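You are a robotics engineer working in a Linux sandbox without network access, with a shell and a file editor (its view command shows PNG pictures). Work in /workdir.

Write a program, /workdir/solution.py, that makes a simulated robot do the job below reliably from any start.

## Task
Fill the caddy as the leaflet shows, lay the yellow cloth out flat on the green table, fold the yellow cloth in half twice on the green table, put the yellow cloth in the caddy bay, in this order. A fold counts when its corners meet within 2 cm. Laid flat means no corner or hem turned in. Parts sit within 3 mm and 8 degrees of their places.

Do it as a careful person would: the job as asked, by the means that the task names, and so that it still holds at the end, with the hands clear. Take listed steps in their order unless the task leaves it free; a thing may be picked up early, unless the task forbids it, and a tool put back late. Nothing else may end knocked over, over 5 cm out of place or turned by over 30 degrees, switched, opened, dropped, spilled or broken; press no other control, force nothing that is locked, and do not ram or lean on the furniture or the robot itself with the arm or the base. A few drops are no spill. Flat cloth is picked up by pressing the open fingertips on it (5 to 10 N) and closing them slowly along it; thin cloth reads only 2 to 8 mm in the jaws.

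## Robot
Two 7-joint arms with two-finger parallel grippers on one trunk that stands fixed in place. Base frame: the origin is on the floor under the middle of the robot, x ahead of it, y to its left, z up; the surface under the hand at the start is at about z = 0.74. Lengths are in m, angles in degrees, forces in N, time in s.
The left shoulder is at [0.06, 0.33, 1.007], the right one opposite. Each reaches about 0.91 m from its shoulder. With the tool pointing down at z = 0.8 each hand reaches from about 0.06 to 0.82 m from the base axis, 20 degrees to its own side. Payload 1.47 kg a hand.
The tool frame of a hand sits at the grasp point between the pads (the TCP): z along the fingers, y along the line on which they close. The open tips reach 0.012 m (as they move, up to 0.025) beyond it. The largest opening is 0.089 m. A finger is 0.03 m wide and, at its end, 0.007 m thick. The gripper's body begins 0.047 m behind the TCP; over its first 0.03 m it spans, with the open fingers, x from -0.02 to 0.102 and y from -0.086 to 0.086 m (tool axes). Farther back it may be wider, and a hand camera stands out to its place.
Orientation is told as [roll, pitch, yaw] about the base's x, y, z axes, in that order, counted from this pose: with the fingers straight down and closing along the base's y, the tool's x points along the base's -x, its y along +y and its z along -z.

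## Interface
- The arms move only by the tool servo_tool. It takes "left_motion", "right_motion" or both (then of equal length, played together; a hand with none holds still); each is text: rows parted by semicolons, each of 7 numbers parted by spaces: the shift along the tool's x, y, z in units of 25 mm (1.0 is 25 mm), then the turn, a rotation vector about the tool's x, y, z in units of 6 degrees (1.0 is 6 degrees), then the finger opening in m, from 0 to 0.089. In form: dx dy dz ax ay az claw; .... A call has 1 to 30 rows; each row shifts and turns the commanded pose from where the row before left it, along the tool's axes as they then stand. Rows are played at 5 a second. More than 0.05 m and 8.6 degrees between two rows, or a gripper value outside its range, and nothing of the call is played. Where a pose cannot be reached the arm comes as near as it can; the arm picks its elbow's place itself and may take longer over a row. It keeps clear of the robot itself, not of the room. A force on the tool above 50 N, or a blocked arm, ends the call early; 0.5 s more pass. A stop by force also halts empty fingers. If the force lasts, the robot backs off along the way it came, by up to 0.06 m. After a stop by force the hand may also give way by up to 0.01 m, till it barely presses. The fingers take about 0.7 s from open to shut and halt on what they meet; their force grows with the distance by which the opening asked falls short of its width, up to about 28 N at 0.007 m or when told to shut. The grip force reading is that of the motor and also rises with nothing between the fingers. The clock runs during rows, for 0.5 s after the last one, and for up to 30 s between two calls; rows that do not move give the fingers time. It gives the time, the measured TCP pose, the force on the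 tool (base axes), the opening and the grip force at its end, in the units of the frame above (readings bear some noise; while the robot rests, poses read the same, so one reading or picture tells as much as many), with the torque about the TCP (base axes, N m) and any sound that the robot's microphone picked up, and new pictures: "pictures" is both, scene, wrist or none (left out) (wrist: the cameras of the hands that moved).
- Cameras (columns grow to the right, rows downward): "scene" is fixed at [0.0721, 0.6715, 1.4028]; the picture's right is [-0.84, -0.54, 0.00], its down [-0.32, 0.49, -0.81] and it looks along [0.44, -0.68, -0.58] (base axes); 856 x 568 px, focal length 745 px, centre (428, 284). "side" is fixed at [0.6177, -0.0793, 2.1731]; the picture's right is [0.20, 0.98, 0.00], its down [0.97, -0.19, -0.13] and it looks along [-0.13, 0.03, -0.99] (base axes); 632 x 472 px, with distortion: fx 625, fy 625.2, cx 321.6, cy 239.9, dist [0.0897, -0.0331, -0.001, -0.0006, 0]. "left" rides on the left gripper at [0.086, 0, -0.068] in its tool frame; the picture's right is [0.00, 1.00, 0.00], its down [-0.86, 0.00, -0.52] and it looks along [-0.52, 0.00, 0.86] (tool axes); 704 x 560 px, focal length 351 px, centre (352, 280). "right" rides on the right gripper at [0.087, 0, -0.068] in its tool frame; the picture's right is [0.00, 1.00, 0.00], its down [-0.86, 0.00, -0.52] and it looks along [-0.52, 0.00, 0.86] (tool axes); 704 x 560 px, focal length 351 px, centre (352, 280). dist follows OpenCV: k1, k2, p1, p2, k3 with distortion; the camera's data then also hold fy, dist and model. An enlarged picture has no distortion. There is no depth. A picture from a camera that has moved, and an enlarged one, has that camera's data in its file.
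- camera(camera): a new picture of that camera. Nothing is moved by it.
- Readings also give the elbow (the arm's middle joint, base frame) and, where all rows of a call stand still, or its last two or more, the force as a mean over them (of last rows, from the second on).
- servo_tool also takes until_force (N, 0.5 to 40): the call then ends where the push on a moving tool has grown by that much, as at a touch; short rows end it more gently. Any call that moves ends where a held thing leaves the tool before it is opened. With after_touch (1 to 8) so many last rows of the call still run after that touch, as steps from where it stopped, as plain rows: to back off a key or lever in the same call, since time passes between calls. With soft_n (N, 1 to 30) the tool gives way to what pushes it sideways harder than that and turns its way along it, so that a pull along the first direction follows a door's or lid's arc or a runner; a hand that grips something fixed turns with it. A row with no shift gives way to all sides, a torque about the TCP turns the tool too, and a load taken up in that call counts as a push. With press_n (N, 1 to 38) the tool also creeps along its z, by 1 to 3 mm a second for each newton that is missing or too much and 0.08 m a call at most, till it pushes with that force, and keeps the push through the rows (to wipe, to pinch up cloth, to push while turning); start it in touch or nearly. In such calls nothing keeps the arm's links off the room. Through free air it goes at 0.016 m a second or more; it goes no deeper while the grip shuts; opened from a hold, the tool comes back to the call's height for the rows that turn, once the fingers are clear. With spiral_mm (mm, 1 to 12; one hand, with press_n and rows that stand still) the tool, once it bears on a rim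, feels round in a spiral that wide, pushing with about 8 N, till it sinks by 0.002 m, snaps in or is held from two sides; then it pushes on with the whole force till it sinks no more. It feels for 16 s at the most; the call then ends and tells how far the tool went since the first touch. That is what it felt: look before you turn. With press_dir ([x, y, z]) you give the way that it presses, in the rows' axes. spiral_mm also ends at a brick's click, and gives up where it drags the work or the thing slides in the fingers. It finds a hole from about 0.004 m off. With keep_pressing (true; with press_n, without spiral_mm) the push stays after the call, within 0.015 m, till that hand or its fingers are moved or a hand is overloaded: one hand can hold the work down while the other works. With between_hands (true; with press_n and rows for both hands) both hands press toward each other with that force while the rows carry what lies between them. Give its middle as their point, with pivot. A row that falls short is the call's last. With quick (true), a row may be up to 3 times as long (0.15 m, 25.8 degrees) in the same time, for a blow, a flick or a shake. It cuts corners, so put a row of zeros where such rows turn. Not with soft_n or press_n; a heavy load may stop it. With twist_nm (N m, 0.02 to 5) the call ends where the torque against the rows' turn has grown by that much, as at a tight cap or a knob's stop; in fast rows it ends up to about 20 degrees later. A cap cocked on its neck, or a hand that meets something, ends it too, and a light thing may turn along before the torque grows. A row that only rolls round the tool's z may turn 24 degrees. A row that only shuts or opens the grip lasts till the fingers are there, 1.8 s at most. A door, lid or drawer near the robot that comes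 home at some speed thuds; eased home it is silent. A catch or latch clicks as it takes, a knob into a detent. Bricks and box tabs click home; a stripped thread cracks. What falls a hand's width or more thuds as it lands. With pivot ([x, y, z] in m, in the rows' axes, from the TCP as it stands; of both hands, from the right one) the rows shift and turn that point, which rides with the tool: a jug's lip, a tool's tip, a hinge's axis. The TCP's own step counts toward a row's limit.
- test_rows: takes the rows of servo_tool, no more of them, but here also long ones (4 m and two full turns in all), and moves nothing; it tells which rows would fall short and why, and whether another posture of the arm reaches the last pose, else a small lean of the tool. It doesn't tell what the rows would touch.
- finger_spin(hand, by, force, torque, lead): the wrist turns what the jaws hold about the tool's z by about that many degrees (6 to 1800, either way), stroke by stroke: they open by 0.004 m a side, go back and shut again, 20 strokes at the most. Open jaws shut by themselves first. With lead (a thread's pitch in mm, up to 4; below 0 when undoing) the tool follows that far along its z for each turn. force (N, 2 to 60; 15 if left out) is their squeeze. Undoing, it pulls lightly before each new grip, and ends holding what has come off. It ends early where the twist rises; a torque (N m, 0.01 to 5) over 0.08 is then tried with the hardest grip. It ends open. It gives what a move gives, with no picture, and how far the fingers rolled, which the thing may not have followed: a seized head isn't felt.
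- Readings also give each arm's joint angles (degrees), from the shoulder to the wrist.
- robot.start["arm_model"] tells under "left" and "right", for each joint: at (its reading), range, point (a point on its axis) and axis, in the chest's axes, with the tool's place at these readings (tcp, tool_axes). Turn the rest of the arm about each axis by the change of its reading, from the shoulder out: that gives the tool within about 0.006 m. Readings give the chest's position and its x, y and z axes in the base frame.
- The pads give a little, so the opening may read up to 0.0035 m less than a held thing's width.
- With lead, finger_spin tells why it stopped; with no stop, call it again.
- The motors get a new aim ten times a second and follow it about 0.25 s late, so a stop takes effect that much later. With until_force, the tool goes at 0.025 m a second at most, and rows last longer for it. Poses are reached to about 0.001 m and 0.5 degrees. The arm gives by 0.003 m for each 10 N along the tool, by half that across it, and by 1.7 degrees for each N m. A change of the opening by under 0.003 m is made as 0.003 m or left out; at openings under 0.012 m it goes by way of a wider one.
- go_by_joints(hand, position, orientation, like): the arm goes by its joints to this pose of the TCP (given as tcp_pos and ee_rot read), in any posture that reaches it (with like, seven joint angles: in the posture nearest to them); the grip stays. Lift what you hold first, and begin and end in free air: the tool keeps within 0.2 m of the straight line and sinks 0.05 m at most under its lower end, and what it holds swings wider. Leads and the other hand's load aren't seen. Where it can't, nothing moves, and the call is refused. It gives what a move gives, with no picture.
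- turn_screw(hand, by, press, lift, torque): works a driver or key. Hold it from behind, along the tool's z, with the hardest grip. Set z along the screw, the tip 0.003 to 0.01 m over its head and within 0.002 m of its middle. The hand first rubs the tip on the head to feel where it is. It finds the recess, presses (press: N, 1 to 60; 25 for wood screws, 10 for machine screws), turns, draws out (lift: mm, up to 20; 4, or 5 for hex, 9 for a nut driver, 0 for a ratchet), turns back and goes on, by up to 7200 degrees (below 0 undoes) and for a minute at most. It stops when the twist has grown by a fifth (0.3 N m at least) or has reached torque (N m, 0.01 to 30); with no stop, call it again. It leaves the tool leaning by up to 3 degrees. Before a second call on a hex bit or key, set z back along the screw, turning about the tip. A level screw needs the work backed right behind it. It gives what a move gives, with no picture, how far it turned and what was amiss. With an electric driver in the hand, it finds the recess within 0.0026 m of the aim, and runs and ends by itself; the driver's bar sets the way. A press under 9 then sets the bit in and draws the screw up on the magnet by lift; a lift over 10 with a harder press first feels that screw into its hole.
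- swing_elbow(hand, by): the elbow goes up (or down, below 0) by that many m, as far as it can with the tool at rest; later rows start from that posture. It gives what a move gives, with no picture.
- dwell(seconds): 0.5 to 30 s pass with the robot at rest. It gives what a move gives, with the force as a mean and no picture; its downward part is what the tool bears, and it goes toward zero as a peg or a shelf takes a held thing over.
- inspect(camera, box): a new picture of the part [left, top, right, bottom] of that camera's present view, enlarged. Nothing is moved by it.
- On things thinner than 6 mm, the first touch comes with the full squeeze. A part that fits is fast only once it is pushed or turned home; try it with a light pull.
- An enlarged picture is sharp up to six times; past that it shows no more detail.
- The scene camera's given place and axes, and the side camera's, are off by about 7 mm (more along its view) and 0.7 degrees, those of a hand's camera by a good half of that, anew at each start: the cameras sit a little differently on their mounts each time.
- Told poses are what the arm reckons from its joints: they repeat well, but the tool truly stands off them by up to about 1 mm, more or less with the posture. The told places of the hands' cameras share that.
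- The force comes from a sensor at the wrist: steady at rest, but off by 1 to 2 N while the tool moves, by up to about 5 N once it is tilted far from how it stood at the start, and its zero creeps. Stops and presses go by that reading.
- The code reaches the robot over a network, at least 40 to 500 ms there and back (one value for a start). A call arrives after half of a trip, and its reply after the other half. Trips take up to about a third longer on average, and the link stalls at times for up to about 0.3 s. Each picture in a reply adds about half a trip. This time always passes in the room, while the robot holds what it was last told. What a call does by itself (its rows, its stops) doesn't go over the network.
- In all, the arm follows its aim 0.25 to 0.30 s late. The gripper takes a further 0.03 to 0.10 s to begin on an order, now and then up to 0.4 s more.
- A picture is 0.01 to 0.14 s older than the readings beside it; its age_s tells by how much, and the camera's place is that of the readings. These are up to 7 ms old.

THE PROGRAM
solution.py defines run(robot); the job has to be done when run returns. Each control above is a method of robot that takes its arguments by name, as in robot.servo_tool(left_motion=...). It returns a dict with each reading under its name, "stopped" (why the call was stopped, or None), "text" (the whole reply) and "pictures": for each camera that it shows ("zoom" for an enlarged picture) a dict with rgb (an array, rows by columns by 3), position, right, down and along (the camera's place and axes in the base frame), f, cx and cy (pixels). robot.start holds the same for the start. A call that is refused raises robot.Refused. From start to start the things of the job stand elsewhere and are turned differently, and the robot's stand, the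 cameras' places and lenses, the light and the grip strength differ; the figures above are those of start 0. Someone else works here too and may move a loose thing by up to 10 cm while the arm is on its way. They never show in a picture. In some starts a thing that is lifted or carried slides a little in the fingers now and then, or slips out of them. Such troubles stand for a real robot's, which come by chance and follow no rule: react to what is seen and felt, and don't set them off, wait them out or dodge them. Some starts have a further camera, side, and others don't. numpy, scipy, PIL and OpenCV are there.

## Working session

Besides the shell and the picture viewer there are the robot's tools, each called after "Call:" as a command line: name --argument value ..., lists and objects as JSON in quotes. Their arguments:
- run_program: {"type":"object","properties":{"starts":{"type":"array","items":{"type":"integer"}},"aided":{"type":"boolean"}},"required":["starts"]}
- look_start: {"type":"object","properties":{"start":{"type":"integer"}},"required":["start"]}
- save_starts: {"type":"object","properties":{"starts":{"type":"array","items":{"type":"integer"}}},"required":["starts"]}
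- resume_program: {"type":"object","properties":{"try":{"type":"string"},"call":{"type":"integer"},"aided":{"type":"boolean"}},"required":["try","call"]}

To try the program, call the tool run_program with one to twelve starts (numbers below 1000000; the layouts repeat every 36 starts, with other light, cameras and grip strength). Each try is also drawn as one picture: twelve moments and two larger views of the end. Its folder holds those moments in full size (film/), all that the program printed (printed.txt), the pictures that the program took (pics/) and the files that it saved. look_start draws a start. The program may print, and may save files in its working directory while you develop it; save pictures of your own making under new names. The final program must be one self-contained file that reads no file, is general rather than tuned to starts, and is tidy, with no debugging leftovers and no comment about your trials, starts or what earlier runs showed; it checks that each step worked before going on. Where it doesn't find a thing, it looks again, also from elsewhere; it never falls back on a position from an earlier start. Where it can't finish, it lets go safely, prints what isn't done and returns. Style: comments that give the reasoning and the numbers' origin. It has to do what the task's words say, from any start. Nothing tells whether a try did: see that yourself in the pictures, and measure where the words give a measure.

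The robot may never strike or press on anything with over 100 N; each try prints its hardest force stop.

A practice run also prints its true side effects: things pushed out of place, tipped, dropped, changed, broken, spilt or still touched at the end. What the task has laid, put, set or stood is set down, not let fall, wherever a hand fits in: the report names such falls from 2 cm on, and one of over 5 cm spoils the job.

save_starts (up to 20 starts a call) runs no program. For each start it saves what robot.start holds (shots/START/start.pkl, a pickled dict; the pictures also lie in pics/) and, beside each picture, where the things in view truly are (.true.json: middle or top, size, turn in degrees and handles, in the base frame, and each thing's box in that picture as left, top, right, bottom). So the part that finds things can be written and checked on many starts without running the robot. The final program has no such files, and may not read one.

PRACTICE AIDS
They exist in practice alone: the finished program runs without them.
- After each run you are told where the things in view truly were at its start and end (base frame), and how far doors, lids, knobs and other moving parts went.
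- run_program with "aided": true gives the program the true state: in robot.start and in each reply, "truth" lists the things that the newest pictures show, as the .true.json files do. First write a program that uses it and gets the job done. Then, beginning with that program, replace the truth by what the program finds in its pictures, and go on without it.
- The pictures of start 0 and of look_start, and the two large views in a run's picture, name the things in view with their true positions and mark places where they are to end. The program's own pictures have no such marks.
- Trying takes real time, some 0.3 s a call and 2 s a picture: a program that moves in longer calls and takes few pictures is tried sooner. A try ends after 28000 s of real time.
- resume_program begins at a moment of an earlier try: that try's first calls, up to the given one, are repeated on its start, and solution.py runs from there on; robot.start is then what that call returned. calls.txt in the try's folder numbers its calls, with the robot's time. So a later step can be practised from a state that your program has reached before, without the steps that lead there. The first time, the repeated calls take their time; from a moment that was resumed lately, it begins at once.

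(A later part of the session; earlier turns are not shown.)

```bash
cd /workdir && cat src/60_fill.py src/20_see.py; cat src/85_fold.py; cat exp3.py exp5.py; cat tools/rows.py tools/cl.py tools/resume.py tools/see.sh src/layouts.py
```

```text
# ---------------------------------------------------------------- getting to know the table

def empty_holes(bench):
    return [name for name in HOLES if name not in bench.stowed]


def block_middle(bench):
    return lifted(bench.caddy.world(((NEAR_ROW + FAR_ROW) / 2 - 0.01, 0)), CADDY_TOP)


def search_caddy(bench):
    """Finds the caddy roughly: in what the cameras show now, else from above with the right hand."""
    rig = bench.rig
    for y in (None, -0.15, -0.4, 0.05):
        if y is not None:
            rig.go({"right": [rig.pose("right").at(1.08), Pose((0.36, y), 1.1, azimuth("right", (0.36, y)) - 60)]})
        views = [View(rig.robot.camera(camera="scene")["pictures"]["scene"]), rig.look("left"), rig.look("right")]
        # True matches score 0.6 to 0.97 and false ones up to 0.65.
        score, caddy = max((find_caddy(view) for view in views), key=lambda match: match[0])
        if score > 0.72:
            bench.caddy = caddy
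            return views
    raise Trouble("the caddy was not found")


def spot_caddy(bench, view):
    """The caddy as one picture shows it, near its known place or elsewhere, and the fit's support."""
    fits = [fit_caddy([view], guess, empty_holes(bench), (0.009, 0.006, 0.003, 0.0015)) for guess in (bench.caddy, find_caddy(view)[1])]
    return max(fits, key=lambda fit: fit[2])[::2]


def calibrate(bench, hand):
    """The hand cameras sit some millimetres off, and the holes leave one millimetre of play.
    Views of the caddy from two places far apart and from other sides and heights tell the
    camera's error and the caddy's place apart."""
    rig = bench.rig
    side = np.sign(rig.pose(hand).yaw - mid_yaw(hand, rig.pose(hand).p)) or 1
    for _ in range(3):
        middle, views = mid_yaw(hand, block_middle(bench)), []
        for turn, distance, column in ((130, 0.32, 200), (130, 0.32, 500), (40, 0.2, 352), (-50, 0.26, 352)):
            try:
                views.append(bench.look_at(hand, block_middle(bench), distance, middle + side * turn, (column, 180)))
            except Trouble:
                continue
        if len(views) >= 3:
            apparent = [spot_caddy(bench, view)[0] for view in views]
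            caddy, mount, support = fit_caddy(views, apparent[-1], HOLES, (0.003, 0.004, 0.0015), mount=rig.mount[hand], apparent=apparent)
            log('CAL',hand,caddy.xy,caddy.angle,caddy.top,mount,support)
            # A good view brings about 135 agreeing points.
            if support > 100 * len(views):
                bench.caddy, rig.mount[hand] = caddy, mount
                return views
        side = -side
    raise Trouble("the caddy's edges were not seen well")


def note_parts(bench, view, wanted=None):
    """Takes the places of the parts that this picture shows better than they are known, or
    surely; gives how well it shows each."""
    def allowed(xy):
        leaflet = turned(xy - bench.leaflet.xy, -bench.leaflet.angle) if bench.leaflet else (-1, 0)
        return (np.any(np.abs(bench.caddy.local(xy)) > CADDY_HALF) and bench.front < xy[0] < bench.front + 0.68
                and bench.right_end < xy[1] < bench.caddy.xy[1] + 0.3 and (leaflet[0] < 0 or abs(leaflet[1]) > SHEET_HALF)
                and not any(n == name and np.linalg.norm(xy - place) < 0.02 for n, place in bench.mirages))

    shares = {}
    for name in set(PARTS) - bench.stowed:
        known = bench.spots.get(name)
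        found = sightings(view, name, allowed) + ([refit(view, name, known)] if known else [])
        shares[name], spot = max(found, key=lambda f: f[0], default=(0, None))
        log('   see',name,'%.2f'%shares[name],spot and err(name,spot)) if name==wanted else 0
        if shares[name] > LIKELY:
            # What is printed on the leaflet or lies on the floor shifts from one view to the next.
            trust = shares[name] + 0.2 * bool(known and np.linalg.norm(spot.xy - known.xy) < 0.006)
            if trust > min(bench.trust.get(name, 0), SURE):
                if known and np.linalg.norm(spot.xy-known.xy)>0.008: log('   MOVED',name,spot.xy-known.xy,err(name,spot),trust)
                bench.spots[name], bench.trust[name] = spot, trust
    return shares


def survey_parts(bench, names):
    """Looks over the table right of the caddy, from one place after another, till these parts are seen."""
    middle = (bench.right_end + bench.caddy.xy[1] - CADDY_HALF[1]) / 2
    for ahead, aside, distance in ((0.3, 0, 0.38), (0.14, 0, 0.34), (0.42, -0.05, 0.3), (0.3, 0.12, 0.3), (0.15, -0.1, 0.3),
                                   (0.25, 0.3, 0.36), (0.15, 0.5, 0.36)):
        if all(bench.trust.get(name, 0) > (SURE if aside < 0.2 else LIKELY) for name in names):
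            break
        target = (bench.front + ahead, middle + aside, TABLE)
        yaw = np.clip(bench.rig.pose("right").yaw, *(mid_yaw("right", target) + np.array([-150, 150])))
        try:
            note_parts(bench, bench.look_at("right", target, distance, yaw))
        except Trouble:
            continue


def park(bench, hand):
    """Takes a hand out of the other's way, to its own side of the caddy."""
    side = 1 if hand == "left" else -1
    xy = (0.42, side * max(0.3, side * bench.caddy.xy[1] + (0.42 if hand == "left" else 0.12)))
    bench.travel(hand, Pose(xy, 1.06, mid_yaw(hand, xy) - side * 90))


def get_bearings(bench):
    """Finds the caddy, the leaflet and the table's edges, and sets both hand cameras right."""
    rig = bench.rig
    views = search_caddy(bench)[1:]
    bench.leaflet = find_leaflet(views, bench.caddy)
    park(bench, "left")
    views = calibrate(bench, "right")
    bench.leaflet = find_leaflet(views, bench.caddy) or bench.leaflet
    for ahead in (-0.1, 0.0, -0.16):
        view = bench.look_at("right", lifted(bench.caddy.world((ahead, -0.3)), TABLE), 0.36, rig.pose("right").yaw)
        edges = table_edges(view, bench.caddy)
        if edges:
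            bench.front, bench.right_end = edges
            log('EDGES',np.array(edges)-bench.caddy.xy,bench.leaflet and (bench.leaflet.xy,bench.leaflet.angle))
            note_parts(bench, view)
            return
    raise Trouble("the table's edges were not seen")


def track_caddy(bench, view):
    """Follows small shifts of the caddy, as when a part rubs on a rim; False if this picture
    does not show it near its place."""
    caddy, _, support = fit_caddy([view], bench.caddy, empty_holes(bench), (0.005, 0.002), doubt=0.002)
    log('   CADDY',1000*(caddy.xy-SPY.truth['wooden caddy']['centre'][:2]),'held',1000*(bench.caddy.xy-SPY.truth['wooden caddy']['centre'][:2]),'%.1f %.1f'%(caddy.angle,SPY.truth['wooden caddy']['yaw']+90),support)
    if support > 5:
        bench.caddy = caddy
    return support > 5


def find_caddy_again(bench, hand):
    """Looks at the caddy from high above, for it may have been moved."""
    for turn in (0, 70, -70):
        target = lifted(bench.caddy.xy, CADDY_TOP)
        view = bench.look_at(hand, target, 0.36, np.clip(bench.rig.pose(hand).yaw + turn, *(mid_yaw(hand, target) + np.array([-150, 150]))))
        caddy, support = spot_caddy(bench, view)
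        log('AGAIN',support,caddy.xy-SPY.truth['wooden caddy']['centre'][:2])
        if support > 8:
            bench.caddy = caddy
            return
    raise Trouble("the caddy was not found again")


# ---------------------------------------------------------------- filling the caddy

class Grasp:
    """How a part is held: across which of its widths, the bite, the slant of the tool about the
    line of the jaws (it lengthens the reach and keeps the pads upright), and the yaws at which
    it is taken and put in."""

    def __init__(self, part, across, bite, slant):
        self.part, self.across, self.bite, self.slant = part, across, bite, slant
        self.width = part.widths[across]
        self.opening = self.width + 0.012
        self.take_yaw = self.put_yaw = None

    def pose(self, spot, yaw):
        pose = Pose((0, 0), 0, yaw, -self.slant * towards(yaw))
        # The part's axis passes 12 mm behind the tips; the pad's lowest corner makes the bite.
        cos, sin = towards(abs(self.slant))
        height = spot.z + self.part.height - self.bite + 0.012 * cos + 0.015 * sin
        return pose.shifted(lifted(spot.xy, height) - pose.world((0, 0, tip_reach(self.width) - 0.012)))

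    def holds(self, rig):
        return rig.asked["right"] == 0 and abs(rig.width("right") - self.width) < 0.005

    def load(self):
        """Points on the part's lower half, in the tool frame."""
        spot = Spot((0, 0), 90 * (1 - self.across))
        pose = self.pose(spot, 0)
        return (spot.world(np.vstack([lifted(rim(self.part.half, 12)[0], z) for z in (0, self.part.height / 2)])) - pose.p) @ pose.axes


def plan_grasp(bench, name, shunned):
    """The grasp with the most room, both on the table and in the caddy, or None."""
    part, best = PARTS[name], (-np.inf, None)

    def best_yaw(grasp, spot, near, avoid, enough, lift):
        scored, points = [], hand_points(grasp.opening)
        for yaw in yaw_choices("right", spot.xy, spot.angle + 90 * (1 - grasp.across), 180 if part.box else 10):
            pose = grasp.pose(spot, yaw)
            if stretch_of("right", pose.shifted((0, 0, lift))) < ARM - 0.01:
                gap = min(bench.clearance(pose.world(points), name), enough)
                limit = max(0, abs(yaw - mid_yaw("right", spot.xy)) - 150)
                failed = sum(abs(yaw - y) < 25 for y in avoid)
                # In metres of room: 100 degrees of turning cost 1 mm, as do 5 near the joint's end.
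                scored.append((gap - 1e-5 * abs(yaw - near) - 2e-4 * limit - 0.01 * (gap < 0.002) - 0.004 * failed, yaw, pose))
        for score, yaw, pose in sorted(scored, key=lambda s: -s[0]):
            low, high = (bench.posture("right", p) for p in (pose, pose.shifted((0, 0, lift))))
            # The wrist must not pass through its straight position on the way down.
            if low is not None and high is not None and low[5] * high[5] > 60:
                return score, yaw
        return -np.inf, None

    for slant, across, (rank, bite) in product((0, 10, -10, 20, -20, 30, -30, 40, -40), range(len(part.widths)), enumerate(part.bites)):
        cost = 1e-4 * abs(slant) + 0.001 * across + 0.002 * rank
        if 0.015 - cost > best[0]:
            grasp = Grasp(part, across, bite, slant)
            taking, grasp.take_yaw = best_yaw(grasp, bench.spots[name], bench.rig.pose("right").yaw, shunned, 0.01, 0.09)
            if grasp.take_yaw is not None:
                putting, grasp.put_yaw = best_yaw(grasp, bench.seat(name), grasp.take_yaw, shunned, 0.005, 0.06)
                if taking + putting - cost > best[0]:
                    best = (taking + putting - cost, grasp)
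    return best[1]


def locate_part(bench, name, shunned):
    """Finds a part and looks at it from straight above, where an error in height does not turn
    into one in place."""
    for _ in range(5):
        if name not in bench.spots:
            survey_parts(bench, [name])
        if name not in bench.spots:
            bench.mirages.clear()
            raise Trouble("it was not found")
        thought, grasp = bench.spots[name], plan_grasp(bench, name, shunned)
        yaw = grasp.take_yaw if grasp else mid_yaw("right", thought.xy)
        view = bench.look_at("right", lifted(thought.xy, TABLE + PARTS[name].height), 0.17, yaw, (352, 110), grasp.opening if grasp else WIDE)
        bench.trust[name] = 0
        share = note_parts(bench, view, name)[name]
        if share > LIKELY and np.linalg.norm(bench.spots[name].xy - thought.xy) > 0.015:
            continue
        if share > SURE:
            return
        bench.trust[name] = 0
        bench.mirages.append((name, bench.spots.pop(name).xy))
    raise Trouble("it was not seen well")


def grip_part(bench, name, grasp):
    rig, spot = bench.rig, bench.spots[name]
    pose = grasp.pose(spot, grasp.take_yaw)
    bench.travel("right", pose.shifted((0, 0, grasp.bite + 0.02)), grasp.opening)
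    # A last look from just above it, since things may be moved while the arm is on its way.
    share, seen = refit(rig.look("right"), name, spot)
    log('   hover',name,'%.2f'%share,err(name,seen))
    if share < LIKELY or np.linalg.norm(seen.xy - spot.xy) > 0.004:
        raise Trouble("it is not where it was")
    if rig.go({"right": pose}, speed=0.025, until_force=4) or not rig.is_at("right", pose):
        raise Trouble("the fingers did not get down beside it")
    rig.fingers(["right"], [0.0])
    if not grasp.holds(rig):
        raise Trouble("the grip has the wrong width")
    # The first centimetres are taken gently, as they show whether the grip bears it.
    rig.check(rig.go({"right": pose.shifted((0, 0, 0.03))}, speed=0.05))


def insert_part(bench, name, grasp):
    """Carries the held part to its hole and lowers it in."""
    rig, depth = bench.rig, grasp.part.depth
    angle = bench.caddy.angle
    bench.travel("right", grasp.pose(bench.seat(name), grasp.put_yaw).shifted((0, 0, depth + 0.025)), load=grasp.load(), without=name)
    view=rig.look("right"); log('   INHAND',name,inhand(name,grasp,bench),rig.width('right'))
    if not track_caddy(bench, view):
        return False
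    if not grasp.holds(rig):
        raise Trouble("it slipped out of the fingers")
    seated = grasp.pose(bench.seat(name), grasp.put_yaw + bench.caddy.angle - angle)
    rig.go({"right": [seated.shifted((0, 0, depth + 0.015)), seated.shifted((0, 0, -0.002))]}, speed=0.025, until_force=4)
    # On the rim a rounded foot sinks in by up to 3 mm; in the hole, a part that has slid down in
    # the fingers stops the hand up to 7 mm early.
    on_rim = lambda: rig.pose("right").p[2] - seated.p[2] > depth - 0.008
    log('   PUT',name,'short',rig.pose("right").p[2] - seated.p[2])
    if on_rim():
        down = rig.pose("right").axes.T @ (0, 0, -1)
        rig.play({"right": [[0] * 7] * 3}, press_n=6, spiral_mm=4, press_dir=[float(v) for v in down])
        rig.look('right'); log('   SPIRAL',name,rig.pose('right').p-seated.p,inhand(name,grasp,bench))
    if on_rim():
        rig.go({"right": rig.pose("right").shifted((0, 0, 0.025))}, speed=0.05)
        raise Trouble("it did not go into its hole")
    return True


def let_go(bench, grasp):
    rig = bench.rig
    rig.fingers(["right"], [grasp.width + 0.008] * 2)
    rig.go({"right": rig.commanded("right").shifted((0, 0, grasp.bite + 0.03))}, speed=0.12)


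def set_back(bench, name, grasp):
    """Stands a held part where it was taken from or, failing that, on what is below it."""
    rig = bench.rig
    try:
        bench.travel("right", grasp.pose(bench.spots[name], grasp.take_yaw).shifted((0, 0, 0.025)), load=grasp.load(), without=name)
    except Trouble:
        pass
    rig.go({"right": rig.pose("right").at(grasp.pose(bench.spots[name], 0).p[2] - 0.002)}, speed=0.025, until_force=3)


def stow_part(bench, name):
    """Brings one part into its hole, in up to five attempts; gives what went wrong last, or None."""
    rig, shunned = bench.rig, []
    for _ in range(5):
        grasp = None
        try:
            locate_part(bench, name, shunned)
            grasp = plan_grasp(bench, name, shunned)
            if grasp is None:
                raise Trouble("it is out of reach")
            log('PLAN',name,grasp.across,grasp.bite,grasp.slant,grasp.take_yaw,grasp.put_yaw)
            grip_part(bench, name, grasp)
            if not insert_part(bench, name, grasp):
                set_back(bench, name, grasp)
                let_go(bench, grasp)
                find_caddy_again(bench, "right")
                continue
            let_go(bench, grasp)
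            bench.stowed.add(name)
            del bench.spots[name]
            share,seen=refit(rig.look('right'),name,bench.seat(name)); log('DONE',name,'%.2f'%share,1000*(seen.xy-bench.seat(name).xy),err(name,bench.seat(name)),SPY.truth[TN[name]]['foot_top_z'],SPY.truth[TN[name]]['tilt'])
            return None
        except Trouble as trouble:
            problem = trouble
            log('TROUBLE',name,str(trouble),SPY.truth.get(TN[name])); print(name,trouble)
            if grasp:
                shunned.append(grasp.take_yaw)
                if grasp.holds(rig):
                    set_back(bench, name, grasp)
                let_go(bench, grasp)
    return problem


def fill_caddy(bench):
    survey_parts(bench, PARTS)
    log('SURVEY',{n:round(float(t),2) for n,t in bench.trust.items()})
    for step in STEPS:
        for name in step:
            stow_part(bench, name)


# ---------------------------------------------------------------- colours

# Measured on the things' tops in white-balanced pictures. A highlight makes a colour paler but
# keeps its hue, which stayed within 3 degrees (5 on the lace pack) in every light.
# For each: the hue, the hues allowed to each side, and the least and the most saturation.
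COLOURS = {
    "red jar": (2, 8, 0.2, 1), "brown jar": (20, 6, 0.12, 0.7), "suede pack": (30, 6, 0.45, 1),
    "dauber": (37, 7, 0.2, 0.6), "table": (115, 45, 0.06, 0.25), "cleaner bottle": (166, 14, 0.27, 1),
    "spray can": (222, 14, 0.25, 1), "lace pack": (265, 22, 0.15, 1), "cloth": (52, 15, 0.42, 1),
}
TABLE_TINT = np.array([1.0, 1.06, 0.85]) / 2.91     # the green table's share of red, green and blue
WHITE = np.float32([1.08, 1.0, 0.92])               # paper and highlights, once the table has that tint


def balanced(rgb, blur=0.8):
    """The picture with its colour cast taken out and the table's brightness set to 340
    (summed over red, green and blue); the green table serves as the grey card."""
    image = cv2.GaussianBlur(rgb.astype(np.float32), (0, 0), blur)
    flat = image[::4, ::4].reshape(-1, 3)
    flat = flat[flat[:, 1] > 45]
    share = flat / flat.sum(1, keepdims=True)
    tint, level = TABLE_TINT, 340.0
    for radius in (0.06, 0.04, 0.02):
        near = (np.linalg.norm(share - tint, axis=1) < radius) & (share[:, 1] > share[:, [0, 2]].mean(1) + 0.02)
        if near.sum() > 100:
            tint, level = np.median(share[near], 0), np.median(flat[near].sum(1))
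    return image * (TABLE_TINT / tint * 340.0 / level).astype(np.float32)


def colour_masks(image):
    """For each known colour, the pixels that have it."""
    red, green, blue = np.moveaxis(image / WHITE, -1, 0)
    x, y = 2 * red - green - blue, 3 ** 0.5 * (green - blue)
    hue, light = np.degrees(np.arctan2(y, x)), (red + green + blue) / 340
    saturation = np.hypot(x, y) / 2 / (np.maximum(red, np.maximum(green, blue)) + 5)
    masks = {name: (np.abs(wrap(hue - h)) < span) & (saturation > least) & (saturation < most)
             for name, (h, span, least, most) in COLOURS.items()}
    # The black lid mirrors the lamp (then it is grey) or the table (then it is a dark green).
    grey = (~masks["table"] | (saturation < 0.08) | (light < 0.45)) & (saturation < 0.2)
    masks.update({"black jar": grey & (light < 0.85), "paper": grey & (light > 0.6)})
    return masks


def sample(mask, pixels):
    """The mask at these pixels; NaN outside the picture."""
    column, row = np.moveaxis(np.rint(pixels).astype(int), -1, 0)
    inside = (row >= 0) & (row < mask.shape[0]) & (column >= 0) & (column < mask.shape[1])
    return np.where(inside, mask[row * inside, column * inside], np.nan)


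# ---------------------------------------------------------------- folding it

def corners_from(outline, direction):
    """The outline's four corners, anticlockwise; the first two end the side that faces this way."""
    corners = outline.quad()[0]
    return np.roll(corners, -np.argmax((corners + np.roll(corners, -1, 0)) @ direction), 0)


def carry_over(bench, pinches, poses, goals, outward):
    """Takes the held hem along an arc to its goal. The arc is a little flatter than the cloth
    allows, so that it does not pull at the half that stays."""
    rig, stations = bench.rig, []
    for angle in (30, 55, 80, 105, 130, 155, 170, 180):
        cos, sin = towards(angle)
        stations.append({hand: holding(bench, hand, pinch.xy + (goals[hand] - pinch.xy) * (1 - cos) / 2, 0.008 + 0.09 * sin, poses[hand].yaw)
                         for hand, pinch in pinches.items()})
    rig.check(rig.go(as_ways(stations), speed=0.1, settle=1))
    check_grip(rig, pinches)
    rig.look('left'); log('   OVER',[rig.pose(h).p for h in pinches],cloth_truth()[0].round(3).tolist())
    release(rig, list(pinches), outward)


def fold_once(bench, outline):
    """Both hands take the near corners to the far ones."""
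    near_left, near_right, far_right, far_left = corners_from(outline, towards(180))
    along, far_along = unit(near_left - near_right), unit(far_left - far_right)
    inward = -left_of(along)
    pinches = {"right": Pinch.at_hem(near_right, along, inward), "left": Pinch.at_hem(near_left, -along, inward)}
    poses = {hand: min(pinches[hand].poses(bench, hand), key=lambda pose: abs(pose.yaw - yaw), default=None)
             for hand, yaw in (("right", -90), ("left", 270))}
    if None in poses.values():
        raise Trouble("a near corner is out of reach")
    goals = {"right": far_right + 0.018 * far_along - 0.025 * inward, "left": far_left - 0.018 * far_along - 0.025 * inward}
    show(outline,'fold1',pinches.values())
    take_hold(bench, outline, pinches, poses)
    carry_over(bench, pinches, poses, goals, inward)


def fold_again(bench, outline):
    """The two hands don't fit side by side on the short edge, so the left one takes its middle."""
    a, b, c, d = corners_from(outline, towards(-90))
    inward = left_of(unit(b - a))
    pinch = Pinch((a + b) / 2 + (INSET2 + OPEN2 / 2) * inward, inward, OPEN2)
    pose = min(pinch.poses(bench, "left"), key=lambda pose: abs(pose.yaw - 180), default=None)
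    if pose is None:
        raise Trouble("the short edge is out of reach")
    show(outline,'fold2',[pinch])
    take_hold(bench, outline, {"left": pinch}, {"left": pose})
    carry_over(bench, {"left": pinch}, {"left": pose}, {"left": (c + d) / 2 - (INSET2 + OPEN2 - 0.008) * inward}, inward)

def run(robot):
    global SPY,VAR
    SPY=robot=Spy(robot); rig=Rig(robot); VAR=layout(); bench=Bench(rig)
    try:
        get_bearings(bench); caddy=bench.caddy
        park(bench,'right'); calibrate(bench,'left'); bench.caddy=caddy; park(bench,'left')
        fill_caddy(bench)
        find_caddy_again(bench,'right')
    except Trouble as t: print('TROUBLE',t)

def run(robot):
    global SPY
    SPY=robot=Spy(robot); bench=resumed(robot); rig=bench.rig
    V=[(0.036,0.003,0),(0.026,0.003,0),(0.020,0.003,0),(0.036,0.012,0),(0.030,0.003,3),(0.036,0.020,0)]
    k=0
    try:
        for (i,j) in ((1,2),(2,3),(0,1)):
            for n,t in enumerate((0.07,0.13,0.19,0.245)):
                rig.look('left'); c=cloth_truth()[0][:,:2]; al=unit(c[j]-c[i]); inw=left_of(al); inw=inw*np.sign(inw@(c.mean(0)-c[i]))
                op,gap,roll=V[k%6]; k+=1
                xy=c[i]+t*al+(op/2-gap)*inw
                if xy[0]-op/2<bench.front+0.003: continue
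                yaw=min(yaw_choices('left',xy,heading(inw)-90),key=lambda y:abs(y-rig.pose('left').yaw))
                p=Pose(xy,TABLE+TIP,yaw,roll*inw); p=p.shifted(lifted(xy-p.world((0,0,TIP))[:2],0))
                if n==0: bench.travel('left',p.shifted((0,0,0.03)),op)
                rig.go({'left':[p.shifted((0,0,0.03)),p.shifted((0,0,0.003))]},grip=op,speed=0.12)
                rig.fingers(['left'],[op]*3,press_n=5); rig.fingers(['left'],[0.0]); f=rig.force('left')[2]
                rig.go({'left':p.shifted((0,0,0.03))},speed=0.08); rig.look('left'); log('GRIP',op,gap,roll,'w',rig.width('left'),rig.now['left_grasp_force'],f)
                rig.go({'left':p.shifted(lifted(0.005*inw,0.007))},speed=0.1); rig.fingers(['left'],[0.014]*2)
                rig.go({'left':[p.shifted(lifted(-0.03*inw,0.007)),p.shifted(lifted(-0.03*inw,0.03))]},speed=0.08)
        show(look_at_cloth(bench),'end')
    except Trouble as t: print('TROUBLE',t)
import sys,glob,cv2,numpy as np
# rows.py out run width starts...
out,run,w=sys.argv[1],sys.argv[2],int(sys.argv[3]); R=[]
for s in sys.argv[4:]:
    fs=sorted(glob.glob(f'/workdir/runs/{run}_start{s}/d*.jpg')); t=[]
    for f in fs:
        im=cv2.imread(f); im=cv2.resize(im,(w,int(w*0.774)),interpolation=cv2.INTER_AREA); cv2.putText(im,s+' '+f.split('/')[-1][1:-4],(3,14),0,0.5,(0,255,255),1); t.append(im)
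    n=1900//w
    for i in range(0,len(t),n): R.append(np.hstack(t[i:i+n]))
W=max(r.shape[1] for r in R); cv2.imwrite(out,np.vstack([np.pad(r,((0,2),(0,W-r.shape[1]),(0,0))) for r in R]))
exec(open('/workdir/tools/fake.py').read())
def show(*a,**k): pass
def states(run,tag='STATE'):
    s=int(run.split('start')[1])%36; b=bench_of(s); b.stowed=set(PARTS); b.spots={}
    T=open(run+'/log.txt').read(); m=np.array(re.search(r'CAL left \[[^]]*\] \S+ \S+ \[([^]]*)\]',T).group(1).split(),float)
    out=[]
    for n,cam,png,fol in shots_of(run):
        l=[x for x in fol if x.startswith(tag)]
        if l: out.append((load(png,mount=m),np.array(eval(l[0][l[0].index('[['):]))))
    return b,out
# resume.py run -> src snippet with what a resumed try needs
import sys,re,pickle,numpy as np
exec(open('/workdir/tools/fake.py').read())
run=sys.argv[1]; s=int(run.split('start')[1])%36; st=start(s); b=bench_of(s); T=open(f'/workdir/runs/{run}/log.txt').read()
m={h:[float(x) for x in g.split()] for h,g in re.findall(r'CAL (\w+) \[[^]]*\] \S+ \S+ \[([^]]*)\]',T)}
import json
print('RES=',json.loads(json.dumps(dict(arm=st['arm_model'],chest=st['chest position'],mount=m,caddy=list(b.caddy.xy),leaf=[*b.leaflet.xy,b.leaflet.angle]),default=lambda a:np.array(a).tolist())))
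print('''
def resumed(robot):
    robot.start=dict(robot.start); robot.start.setdefault('arm_model',RES['arm']); robot.start.setdefault('chest position',RES['chest'])
    rig=Rig(robot); b=Bench(rig); b.caddy=Caddy(RES['caddy'],0); b.leaflet=Spot(RES['leaf'][:2],RES['leaf'][2]); b.front=b.caddy.xy[0]-0.208; b.right_end=b.caddy.xy[1]-0.508
    b.stowed=set(PARTS); robot.truth.setdefault('wooden caddy',{'centre':RES['caddy']})
    for h,m in RES['mount'].items(): rig.mount[h]=np.array(m)
    return b
''')
#!/bin/bash
# last run: main log lines, and a montage of own pictures + close wrist pictures
cd /workdir; d=$(ls -d runs/* | tail -1); grep -v "^  #" $d/log.txt | cut -c1-${1:-260}
python3 - $d <<'P'
import sys; exec(open('/workdir/tools/seg.py').read()); d=sys.argv[1]
L=open(d+'/log.txt').read().split('\n'); n=sum(1 for l in L if re.match(r'\s+#\d+ \S+ (camera|inspec)',l))
P=sorted(glob.glob(d+'/pics/*.png'),key=lambda p:int(p.split('/')[-1].split('_')[0]))[-n:]; k=0; W=[];lab=[]
for i,l in enumerate(L):
    if re.match(r'\s+#\d+ \S+ (camera|inspec)',l):
        t=L[i+1].split()[0] if L[i+1].strip() else ''
        if t in('GRIP','HANG','OVER','SEE'): W.append(P[k]); lab.append(t)
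        k+=1
F=sorted(glob.glob(d+'/d*.jpg')); mont(F+W,6,310,'v/a.png',[f.split('/')[-1] for f in F]+lab)
P
LAYOUTS=[[0.624, -0.269], [0.573, -0.269], [0.367, -0.265], [0.785, -0.209], [0.709, -0.33], [0.695, -0.332], [0.418, -0.271], [0.753, -0.417], [0.507, -0.466], [0.748, -0.237], [0.67, -0.421], [0.655, -0.211], [0.804, -0.425], [0.675, -0.354], [0.661, -0.271], [0.695, -0.181], [0.62, -0.311], [0.503, -0.243], [0.702, -0.314], [0.434, -0.427], [0.56, -0.352], [0.358, -0.338], [0.585, -0.49], [0.834, -0.165], [0.789, -0.265], [0.727, -0.51], [0.693, -0.201], [0.569, -0.316], [0.617, -0.188], [0.779, -0.397], [0.619, -0.278], [0.489, -0.364], [0.839, -0.334], [0.526, -0.316], [0.675, -0.253], [0.671, -0.326]]

def layout():
    c=np.array(SPY.truth['black cream jar']['centre'][:2]); return int(np.argmin(np.linalg.norm(np.array(LAYOUTS)-c,axis=1)))
```

```bash
cd /workdir && cat src/30_caddy.py; sed -n 1,80p src/40_parts.py; ls runs
```

```text
# ---------------------------------------------------------------- the caddy

# Measured in rectified pictures, in the caddy's own frame (origin in the middle of its
# outline, x towards the block with the holes): two rows of four holes on a 61.5 mm grid.
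CADDY_HALF = np.array([0.1545, 0.123])
CADDY_TOP = TABLE + 0.036
BLOCK_FROM = 0.0315
BAY_MIDDLE, BAY_FLOOR = np.array([-0.058, 0.0]), TABLE + 0.006
NEAR_ROW, FAR_ROW = 0.06225, 0.12375
COLUMNS = 0.0615 * np.array([1.5, 0.5, -0.5, -1.5])
# The leaflet's view from above. A hole is (middle, half size); one half size is a radius.
HOLES = {
    "cleaner bottle": ((FAR_ROW, COLUMNS[0]), (0.018,)),
    "spray can": ((FAR_ROW, COLUMNS[1]), (0.020,)),
    "suede pack": ((FAR_ROW, COLUMNS[2]), (0.014, 0.020)),
    "lace pack": ((FAR_ROW, COLUMNS[3]), (0.012, 0.023)),
    "black jar": ((NEAR_ROW, COLUMNS[0]), (0.0215,)),
    "brown jar": ((NEAR_ROW, COLUMNS[1]), (0.0215,)),
    "red jar": ((NEAR_ROW, COLUMNS[2]), (0.0215,)),
    "dauber": ((NEAR_ROW, COLUMNS[3]), (0.0155,)),
}


def turned(points, angle):
    c, s = towards(angle)
    return np.asarray(points, float) @ np.array([[c, s], [-s, c]])


def lifted(points, z):
    points = np.asarray(points, float)
    return np.concatenate([points, np.broadcast_to(z, points.shape[:-1])[..., None]], -1)


def rim(half, count=32):
    """Points round a circle or a rectangle, and their outward normals."""
    if len(half) == 1:
        normals = towards(np.arange(count) * 360 / count).T
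        return normals * half[0], normals
    t = np.linspace(-0.75, 0.75, count // 4)
    sides = [np.array(n, float) for n in ((1, 0), (0, 1), (-1, 0), (0, -1))]
    points = np.vstack([(n + np.outer(t, n[::-1])) * half for n in sides])
    return points, np.repeat(sides, len(t), 0)


class Caddy:
    def __init__(self, xy, angle, top=CADDY_TOP):
        self.xy, self.angle, self.top = np.array(xy, float), float(angle), float(top)

    def world(self, points):
        return self.xy + turned(points, self.angle)

    def local(self, points):
        return turned(np.asarray(points)[..., :2] - self.xy, -self.angle)

    def hole(self, name):
        return self.world(HOLES[name][0])


def find_caddy(view):
    """The best match of the block's hole pattern in a picture: its score and the caddy."""
    step, corner, size = 0.002, np.array([0.15, -0.7]), (0.8, 1.3)
    image = view.image
    # Wood stands out by red over green; in the holes and on the table this is low.
    plan = view.from_above(np.clip(image[..., 0] - image[..., 1], 0, 60), corner, size, CADDY_TOP, step)
    # A fine check pattern keeps blank parts of the plan from matching everything.
    plan += 2 * (np.indices(plan.shape).sum(0) % 2)
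    grid = np.stack(np.mgrid[-45:46, -75:76], -1) * step
    middle = np.array([(BLOCK_FROM + CADDY_HALF[0]) / 2, 0])
    best = (0.0, None)
    for angle in range(-24, 25, 4):
        q = turned(grid, -angle) + middle
        wood = np.all(np.abs(q) < CADDY_HALF, -1) * np.where(q[..., 0] > BLOCK_FROM, 1.0, 0.7)
        for centre, half in HOLES.values():
            d = q - centre
            wood[np.linalg.norm(d, axis=-1) < half[0] if len(half) == 1 else np.all(np.abs(d) < half, -1)] = 0.3
        match = cv2.matchTemplate(plan, cv2.GaussianBlur(wood.astype(np.float32), (0, 0), 0.7), cv2.TM_CCOEFF_NORMED)
        _, score, _, (column, row) = cv2.minMaxLoc(match)
        if score > best[0]:
            best = (score, Caddy(corner + np.array([row + 45, column + 75]) * step - turned(middle, angle), angle))
    return best


def caddy_edges(view, image, caddy, names, reach):
    """Where the caddy's outline and the rims of these holes show, looked for within reach (m)
    of where they should: their points and normals in the caddy's frame, the pixels found, and
    which of them are rims."""
    outline, facing = rim(CADDY_HALF, 96)
    # The top's edge stands against the table only on the sides that face away from the camera.
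    away = ((outline - caddy.local(view.origin)) * facing).sum(1) > 0
    points = np.vstack([outline[away]] + [rim(HOLES[n][1])[0] + HOLES[n][0] for n in names])
    normals = np.vstack([facing[away]] + [rim(HOLES[n][1])[1] for n in names])
    rows = np.arange(len(points))
    is_rim = rows >= away.sum()
    offsets, step = np.linspace(-reach - 0.002, reach + 0.002, 41, retstep=True)
    pixels = view.pixel(lifted(caddy.world(points[:, None] + offsets[:, None] * normals[:, None]), caddy.top))
    red, green = (map_coordinates(image[..., c], [pixels[..., 1], pixels[..., 0]], order=1) for c in (0, 1))
    # Going outwards, a rim brightens from the hole's shade, and the outline turns from red to green.
    rise = gaussian_filter1d(np.where(is_rim[:, None], red, green - red), 0.0005 / step, axis=1, order=1) / step
    at = np.argmax(np.where(np.abs(offsets) <= reach, rise, -np.inf), axis=1)
    before, peak, after = (rise[rows, at + k] for k in (-1, 0, 1))
    warmth, aside = red / (green + 1), int(0.0018 / step)
    inner, outer = warmth[rows, at - aside], warmth[rows, at + aside]
    # Fingers and parts in the way are left out by the colours on both sides.
    good = ((peak > before) & (peak > after) & (red.min(1) > 5)
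            & np.where(is_rim, (peak > 40 * red[rows, at]) & (outer > 1.35) & (outer < 2.1) & (inner > 1.15),
                       (inner > 1.25) & (outer < 1.06) & (outer > 0.85)))
    share = 0.5 * (before - after) / np.minimum(before - 2 * peak + after, -1e-9)
    found = pixels[rows, at] + share[:, None] * (pixels[rows, at + 1] - pixels[rows, at - 1]) / 2
    return points[good], normals[good], found[good], is_rim[good]


def fit_caddy(views, caddy, names, reaches, doubt=1.0, mount=None, apparent=None):
    """Fits the caddy's place, which is in doubt by so much (m), to the edges seen and, given
    a first guess of it and where the caddy seems to be in each view, the camera's mount too.
    Gives the caddy, the mount, and how many edge points agree in the direction that is held
    least well."""
    images = [balanced(view.rgb, 0.7) for view in views]
    x = np.concatenate([caddy.xy, [np.radians(caddy.angle), caddy.top], np.zeros(6) if mount is None else mount])
    first = np.concatenate([x[:3], [CADDY_TOP], np.zeros(6)])
    # How far each unknown may be off: by the task's text, a mount by about 4 mm (more along
    # its view) and 0.4 degrees.
    spread = np.array([doubt, doubt, doubt / 0.15, 0.0005, 0.004, 0.004, 0.010, 0.007, 0.007, 0.007])
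    free = np.array([True] * 3 + [mount is not None] * 7)

    def apply(values):
        x[free] = values
        for view in views if mount is not None else ():
            view.correct(x[4:])
        return Caddy(x[:2], np.degrees(x[2]), x[3])

    def misses(values):
        guess = apply(values)
        found = np.vstack([view.point(e[2], guess.top) for view, e in zip(views, edges)])
        miss = ((guess.local(found) - points) * normals).sum(1)
        # Blur moves every rim the same little way along its normal, which tells nothing of the place.
        return miss - is_rim * (np.median(miss[is_rim]) if is_rim.sum() > 20 else 0)

    def residuals(values):
        # Stray points count for little. All points of a view share the error of the arm's told
        # pose, so together they weigh as much as about six measurements of 0.4 mm.
        miss = misses(values) / 0.0004
        return np.concatenate([miss / (1 + miss ** 2) ** 0.25 * np.sqrt(6 * len(views) / len(miss)), ((x - first) / spread)[free]])

    for reach in reaches:
        caddy = apply(x[free])
        places, apparent = apparent or [caddy] * len(views), None
        edges = [caddy_edges(view, image, place, names, reach) for view, image, place in zip(views, images, places)]
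        points, normals, _, is_rim = (np.concatenate(e) for e in zip(*edges))
        if len(points) < 12:
            return caddy, x[4:], 0
        fit = least_squares(residuals, x[free], x_scale=0.001, max_nfev=40)
        agreeing = normals[np.abs(misses(fit.x)) < 0.0007]
    return apply(fit.x), x[4:].copy(), np.linalg.eigvalsh(agreeing.T @ agreeing)[0]


# ---------------------------------------------------------------- the parts

class Part:
    """A part's model, measured in enlarged pictures. It stands on its foot, which has the
    given half size (one number is a radius). The piece in its own colour is given as rings
    (height, radius) or is the whole box. The fingers grip it at one of these widths, their
    tips going so far below its top (the deepest bite first); its hole is so deep."""

    def __init__(self, height, half, widths, bites, depth, rings=None):
        self.height, self.half, self.widths, self.bites, self.depth = height, half, widths, bites, depth
        self.box = rings is None
        if self.box:
            self.shape = np.array([(x * half[0], y * half[1], z) for x in (-1, 1) for y in (-1, 1) for z in (0, height)])
        else:
            self.shape = np.vstack([lifted(rim((r,), 24)[0], z) for z, r in rings])


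LID = ((0.032, 0.0205), (0.049, 0.0205), (0.050, 0.0195))
PARTS = {
    "spray can": Part(0.122, (0.019,), (0.038,), (0.054, 0.048), 0.026, ((0.093, 0.018), (0.119, 0.018), (0.122, 0.016))),
    "cleaner bottle": Part(0.112, (0.017,), (0.034,), (0.058, 0.050), 0.026, ((0.092, 0.0105), (0.110, 0.0105), (0.112, 0.0085))),
    "lace pack": Part(0.072, (0.011, 0.022), (0.022, 0.044), (0.034, 0.026, 0.018), 0.026),
    "suede pack": Part(0.060, (0.013, 0.019), (0.026, 0.038), (0.026, 0.020, 0.014), 0.026),
    "red jar": Part(0.050, (0.0205,), (0.041,), (0.024, 0.018), 0.020, LID),
    "brown jar": Part(0.050, (0.0205,), (0.041,), (0.024, 0.018), 0.020, LID),
    "black jar": Part(0.050, (0.0205,), (0.041,), (0.024, 0.018), 0.020, LID),
    "dauber": Part(0.070, (0.0145,), (0.022,), (0.030, 0.022, 0.016), 0.020,
                   ((0.016, 0.0145), (0.030, 0.0145), (0.064, 0.011), (0.068, 0.009), (0.070, 0.005))),
}
# The leaflet's steps 2 to 5. Within a step the order is free; the hole farthest from the
# right shoulder comes first, so that the hand need not lean over a filled one.
STEPS = (("cleaner bottle", "spray can"), ("suede pack", "lace pack"), ("black jar", "brown jar", "red jar"), ("dauber",))


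class Spot:
    """Where a part stands: the middle of its foot, and its turn."""

    def __init__(self, xy, angle=0.0, z=TABLE):
        self.xy, self.angle, self.z = np.array(xy[:2], float), float(angle), float(z)

    def world(self, points):
        return lifted(self.xy + turned(points[:, :2], self.angle), self.z + points[:, 2])


# The share of its outline that agrees with a picture's edges is over 0.65 for a part seen from
# close by, and mostly over 0.45 from afar; other things of its colour come up to 0.57.
LIKELY, SURE = 0.42, 0.62
AROUND = towards(np.arange(0, 360, 12)).T


def patches(mask, least=40):
    """The outlines of a mask's patches that the picture shows whole."""
    mask = cv2.morphologyEx(mask.astype(np.uint8), cv2.MORPH_OPEN, np.ones((3, 3)))
    for outline in cv2.findContours(mask, cv2.RETR_EXTERNAL, cv2.CHAIN_APPROX_SIMPLE)[0]:
        points = outline[:, 0]
        if cv2.contourArea(outline) > least and points.min() > 0 and np.all(points.max(0) < np.array(mask.shape[::-1]) - 1):
            yield outline


def fit_patch(view, outline, shape_at, guesses):
    """Fits a convex shape to a patch, by how far each reaches in thirty directions of the
    picture. Gives the misfit (m) and the best values for shape_at."""
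    seen = (outline[:, 0] @ AROUND.T).max(0) + 0.5
    pixel_size = view.pixel_size(shape_at(guesses[0]).mean(0))

    def misses(values):
        return ((view.pixel(shape_at(values)) @ AROUND.T).max(0) - seen) * pixel_size

    guess = min(guesses, key=lambda g: np.abs(misses(g)).mean())
    if np.abs(misses(guess)).mean() > 0.012:
        return np.inf, guess
    fit = least_squares(misses, guess, loss="soft_l1", f_scale=0.001, x_scale=0.001, max_nfev=10)
    return np.abs(fit.fun).mean(), fit.x


def fit_edges(view, mask, shape_at, values, reaches):
    """Moves a convex shape onto the sharpest edges near its outline; shadows and highlights,
    which spoil patches of colour, have soft edges. Gives the share of the outline that
003_start0
004_start0
005_start1
005_start10
005_start12
005_start2
005_start4
005_start6
005_start7
005_start8
006_start0
006_start10
006_start11
006_start12
006_start13
006_start17
006_start19
006_start6
007_start0
008_start0
009_start1
009_start31
010_start0
011_start1
011_start12
011_start31
011_start32
012_start14
012_start16
012_start2
012_start20
012_start22
012_start26
012_start29
012_start3
012_start32
012_start34
012_start5
012_start9
013_start15
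013_start18
013_start2
013_start20
013_start23
013_start25
013_start28
013_start31
013_start32
013_start33
013_start4
013_start7
014_start0
014_start1
014_start10
014_start13
014_start17
014_start20
014_start22
014_start27
014_start3
014_start31
014_start32
014_start6
015_start17
016_start17
017_start17
018_start17
019_start17
```

```bash
cd /workdir && python3 tools/rows.py v/a.png 014 270 0 22 1 3 31 32 6 13 20 10 17 27 && python3 -c "
import cv2; im=cv2.imread('v/a.png'); print(im.shape); h=im.shape[0]//2; cv2.imwrite('v/a1.png',im[:h]); cv2.imwrite('v/a2.png',im[h:])"
```

```text
(2520, 1620, 3)
```

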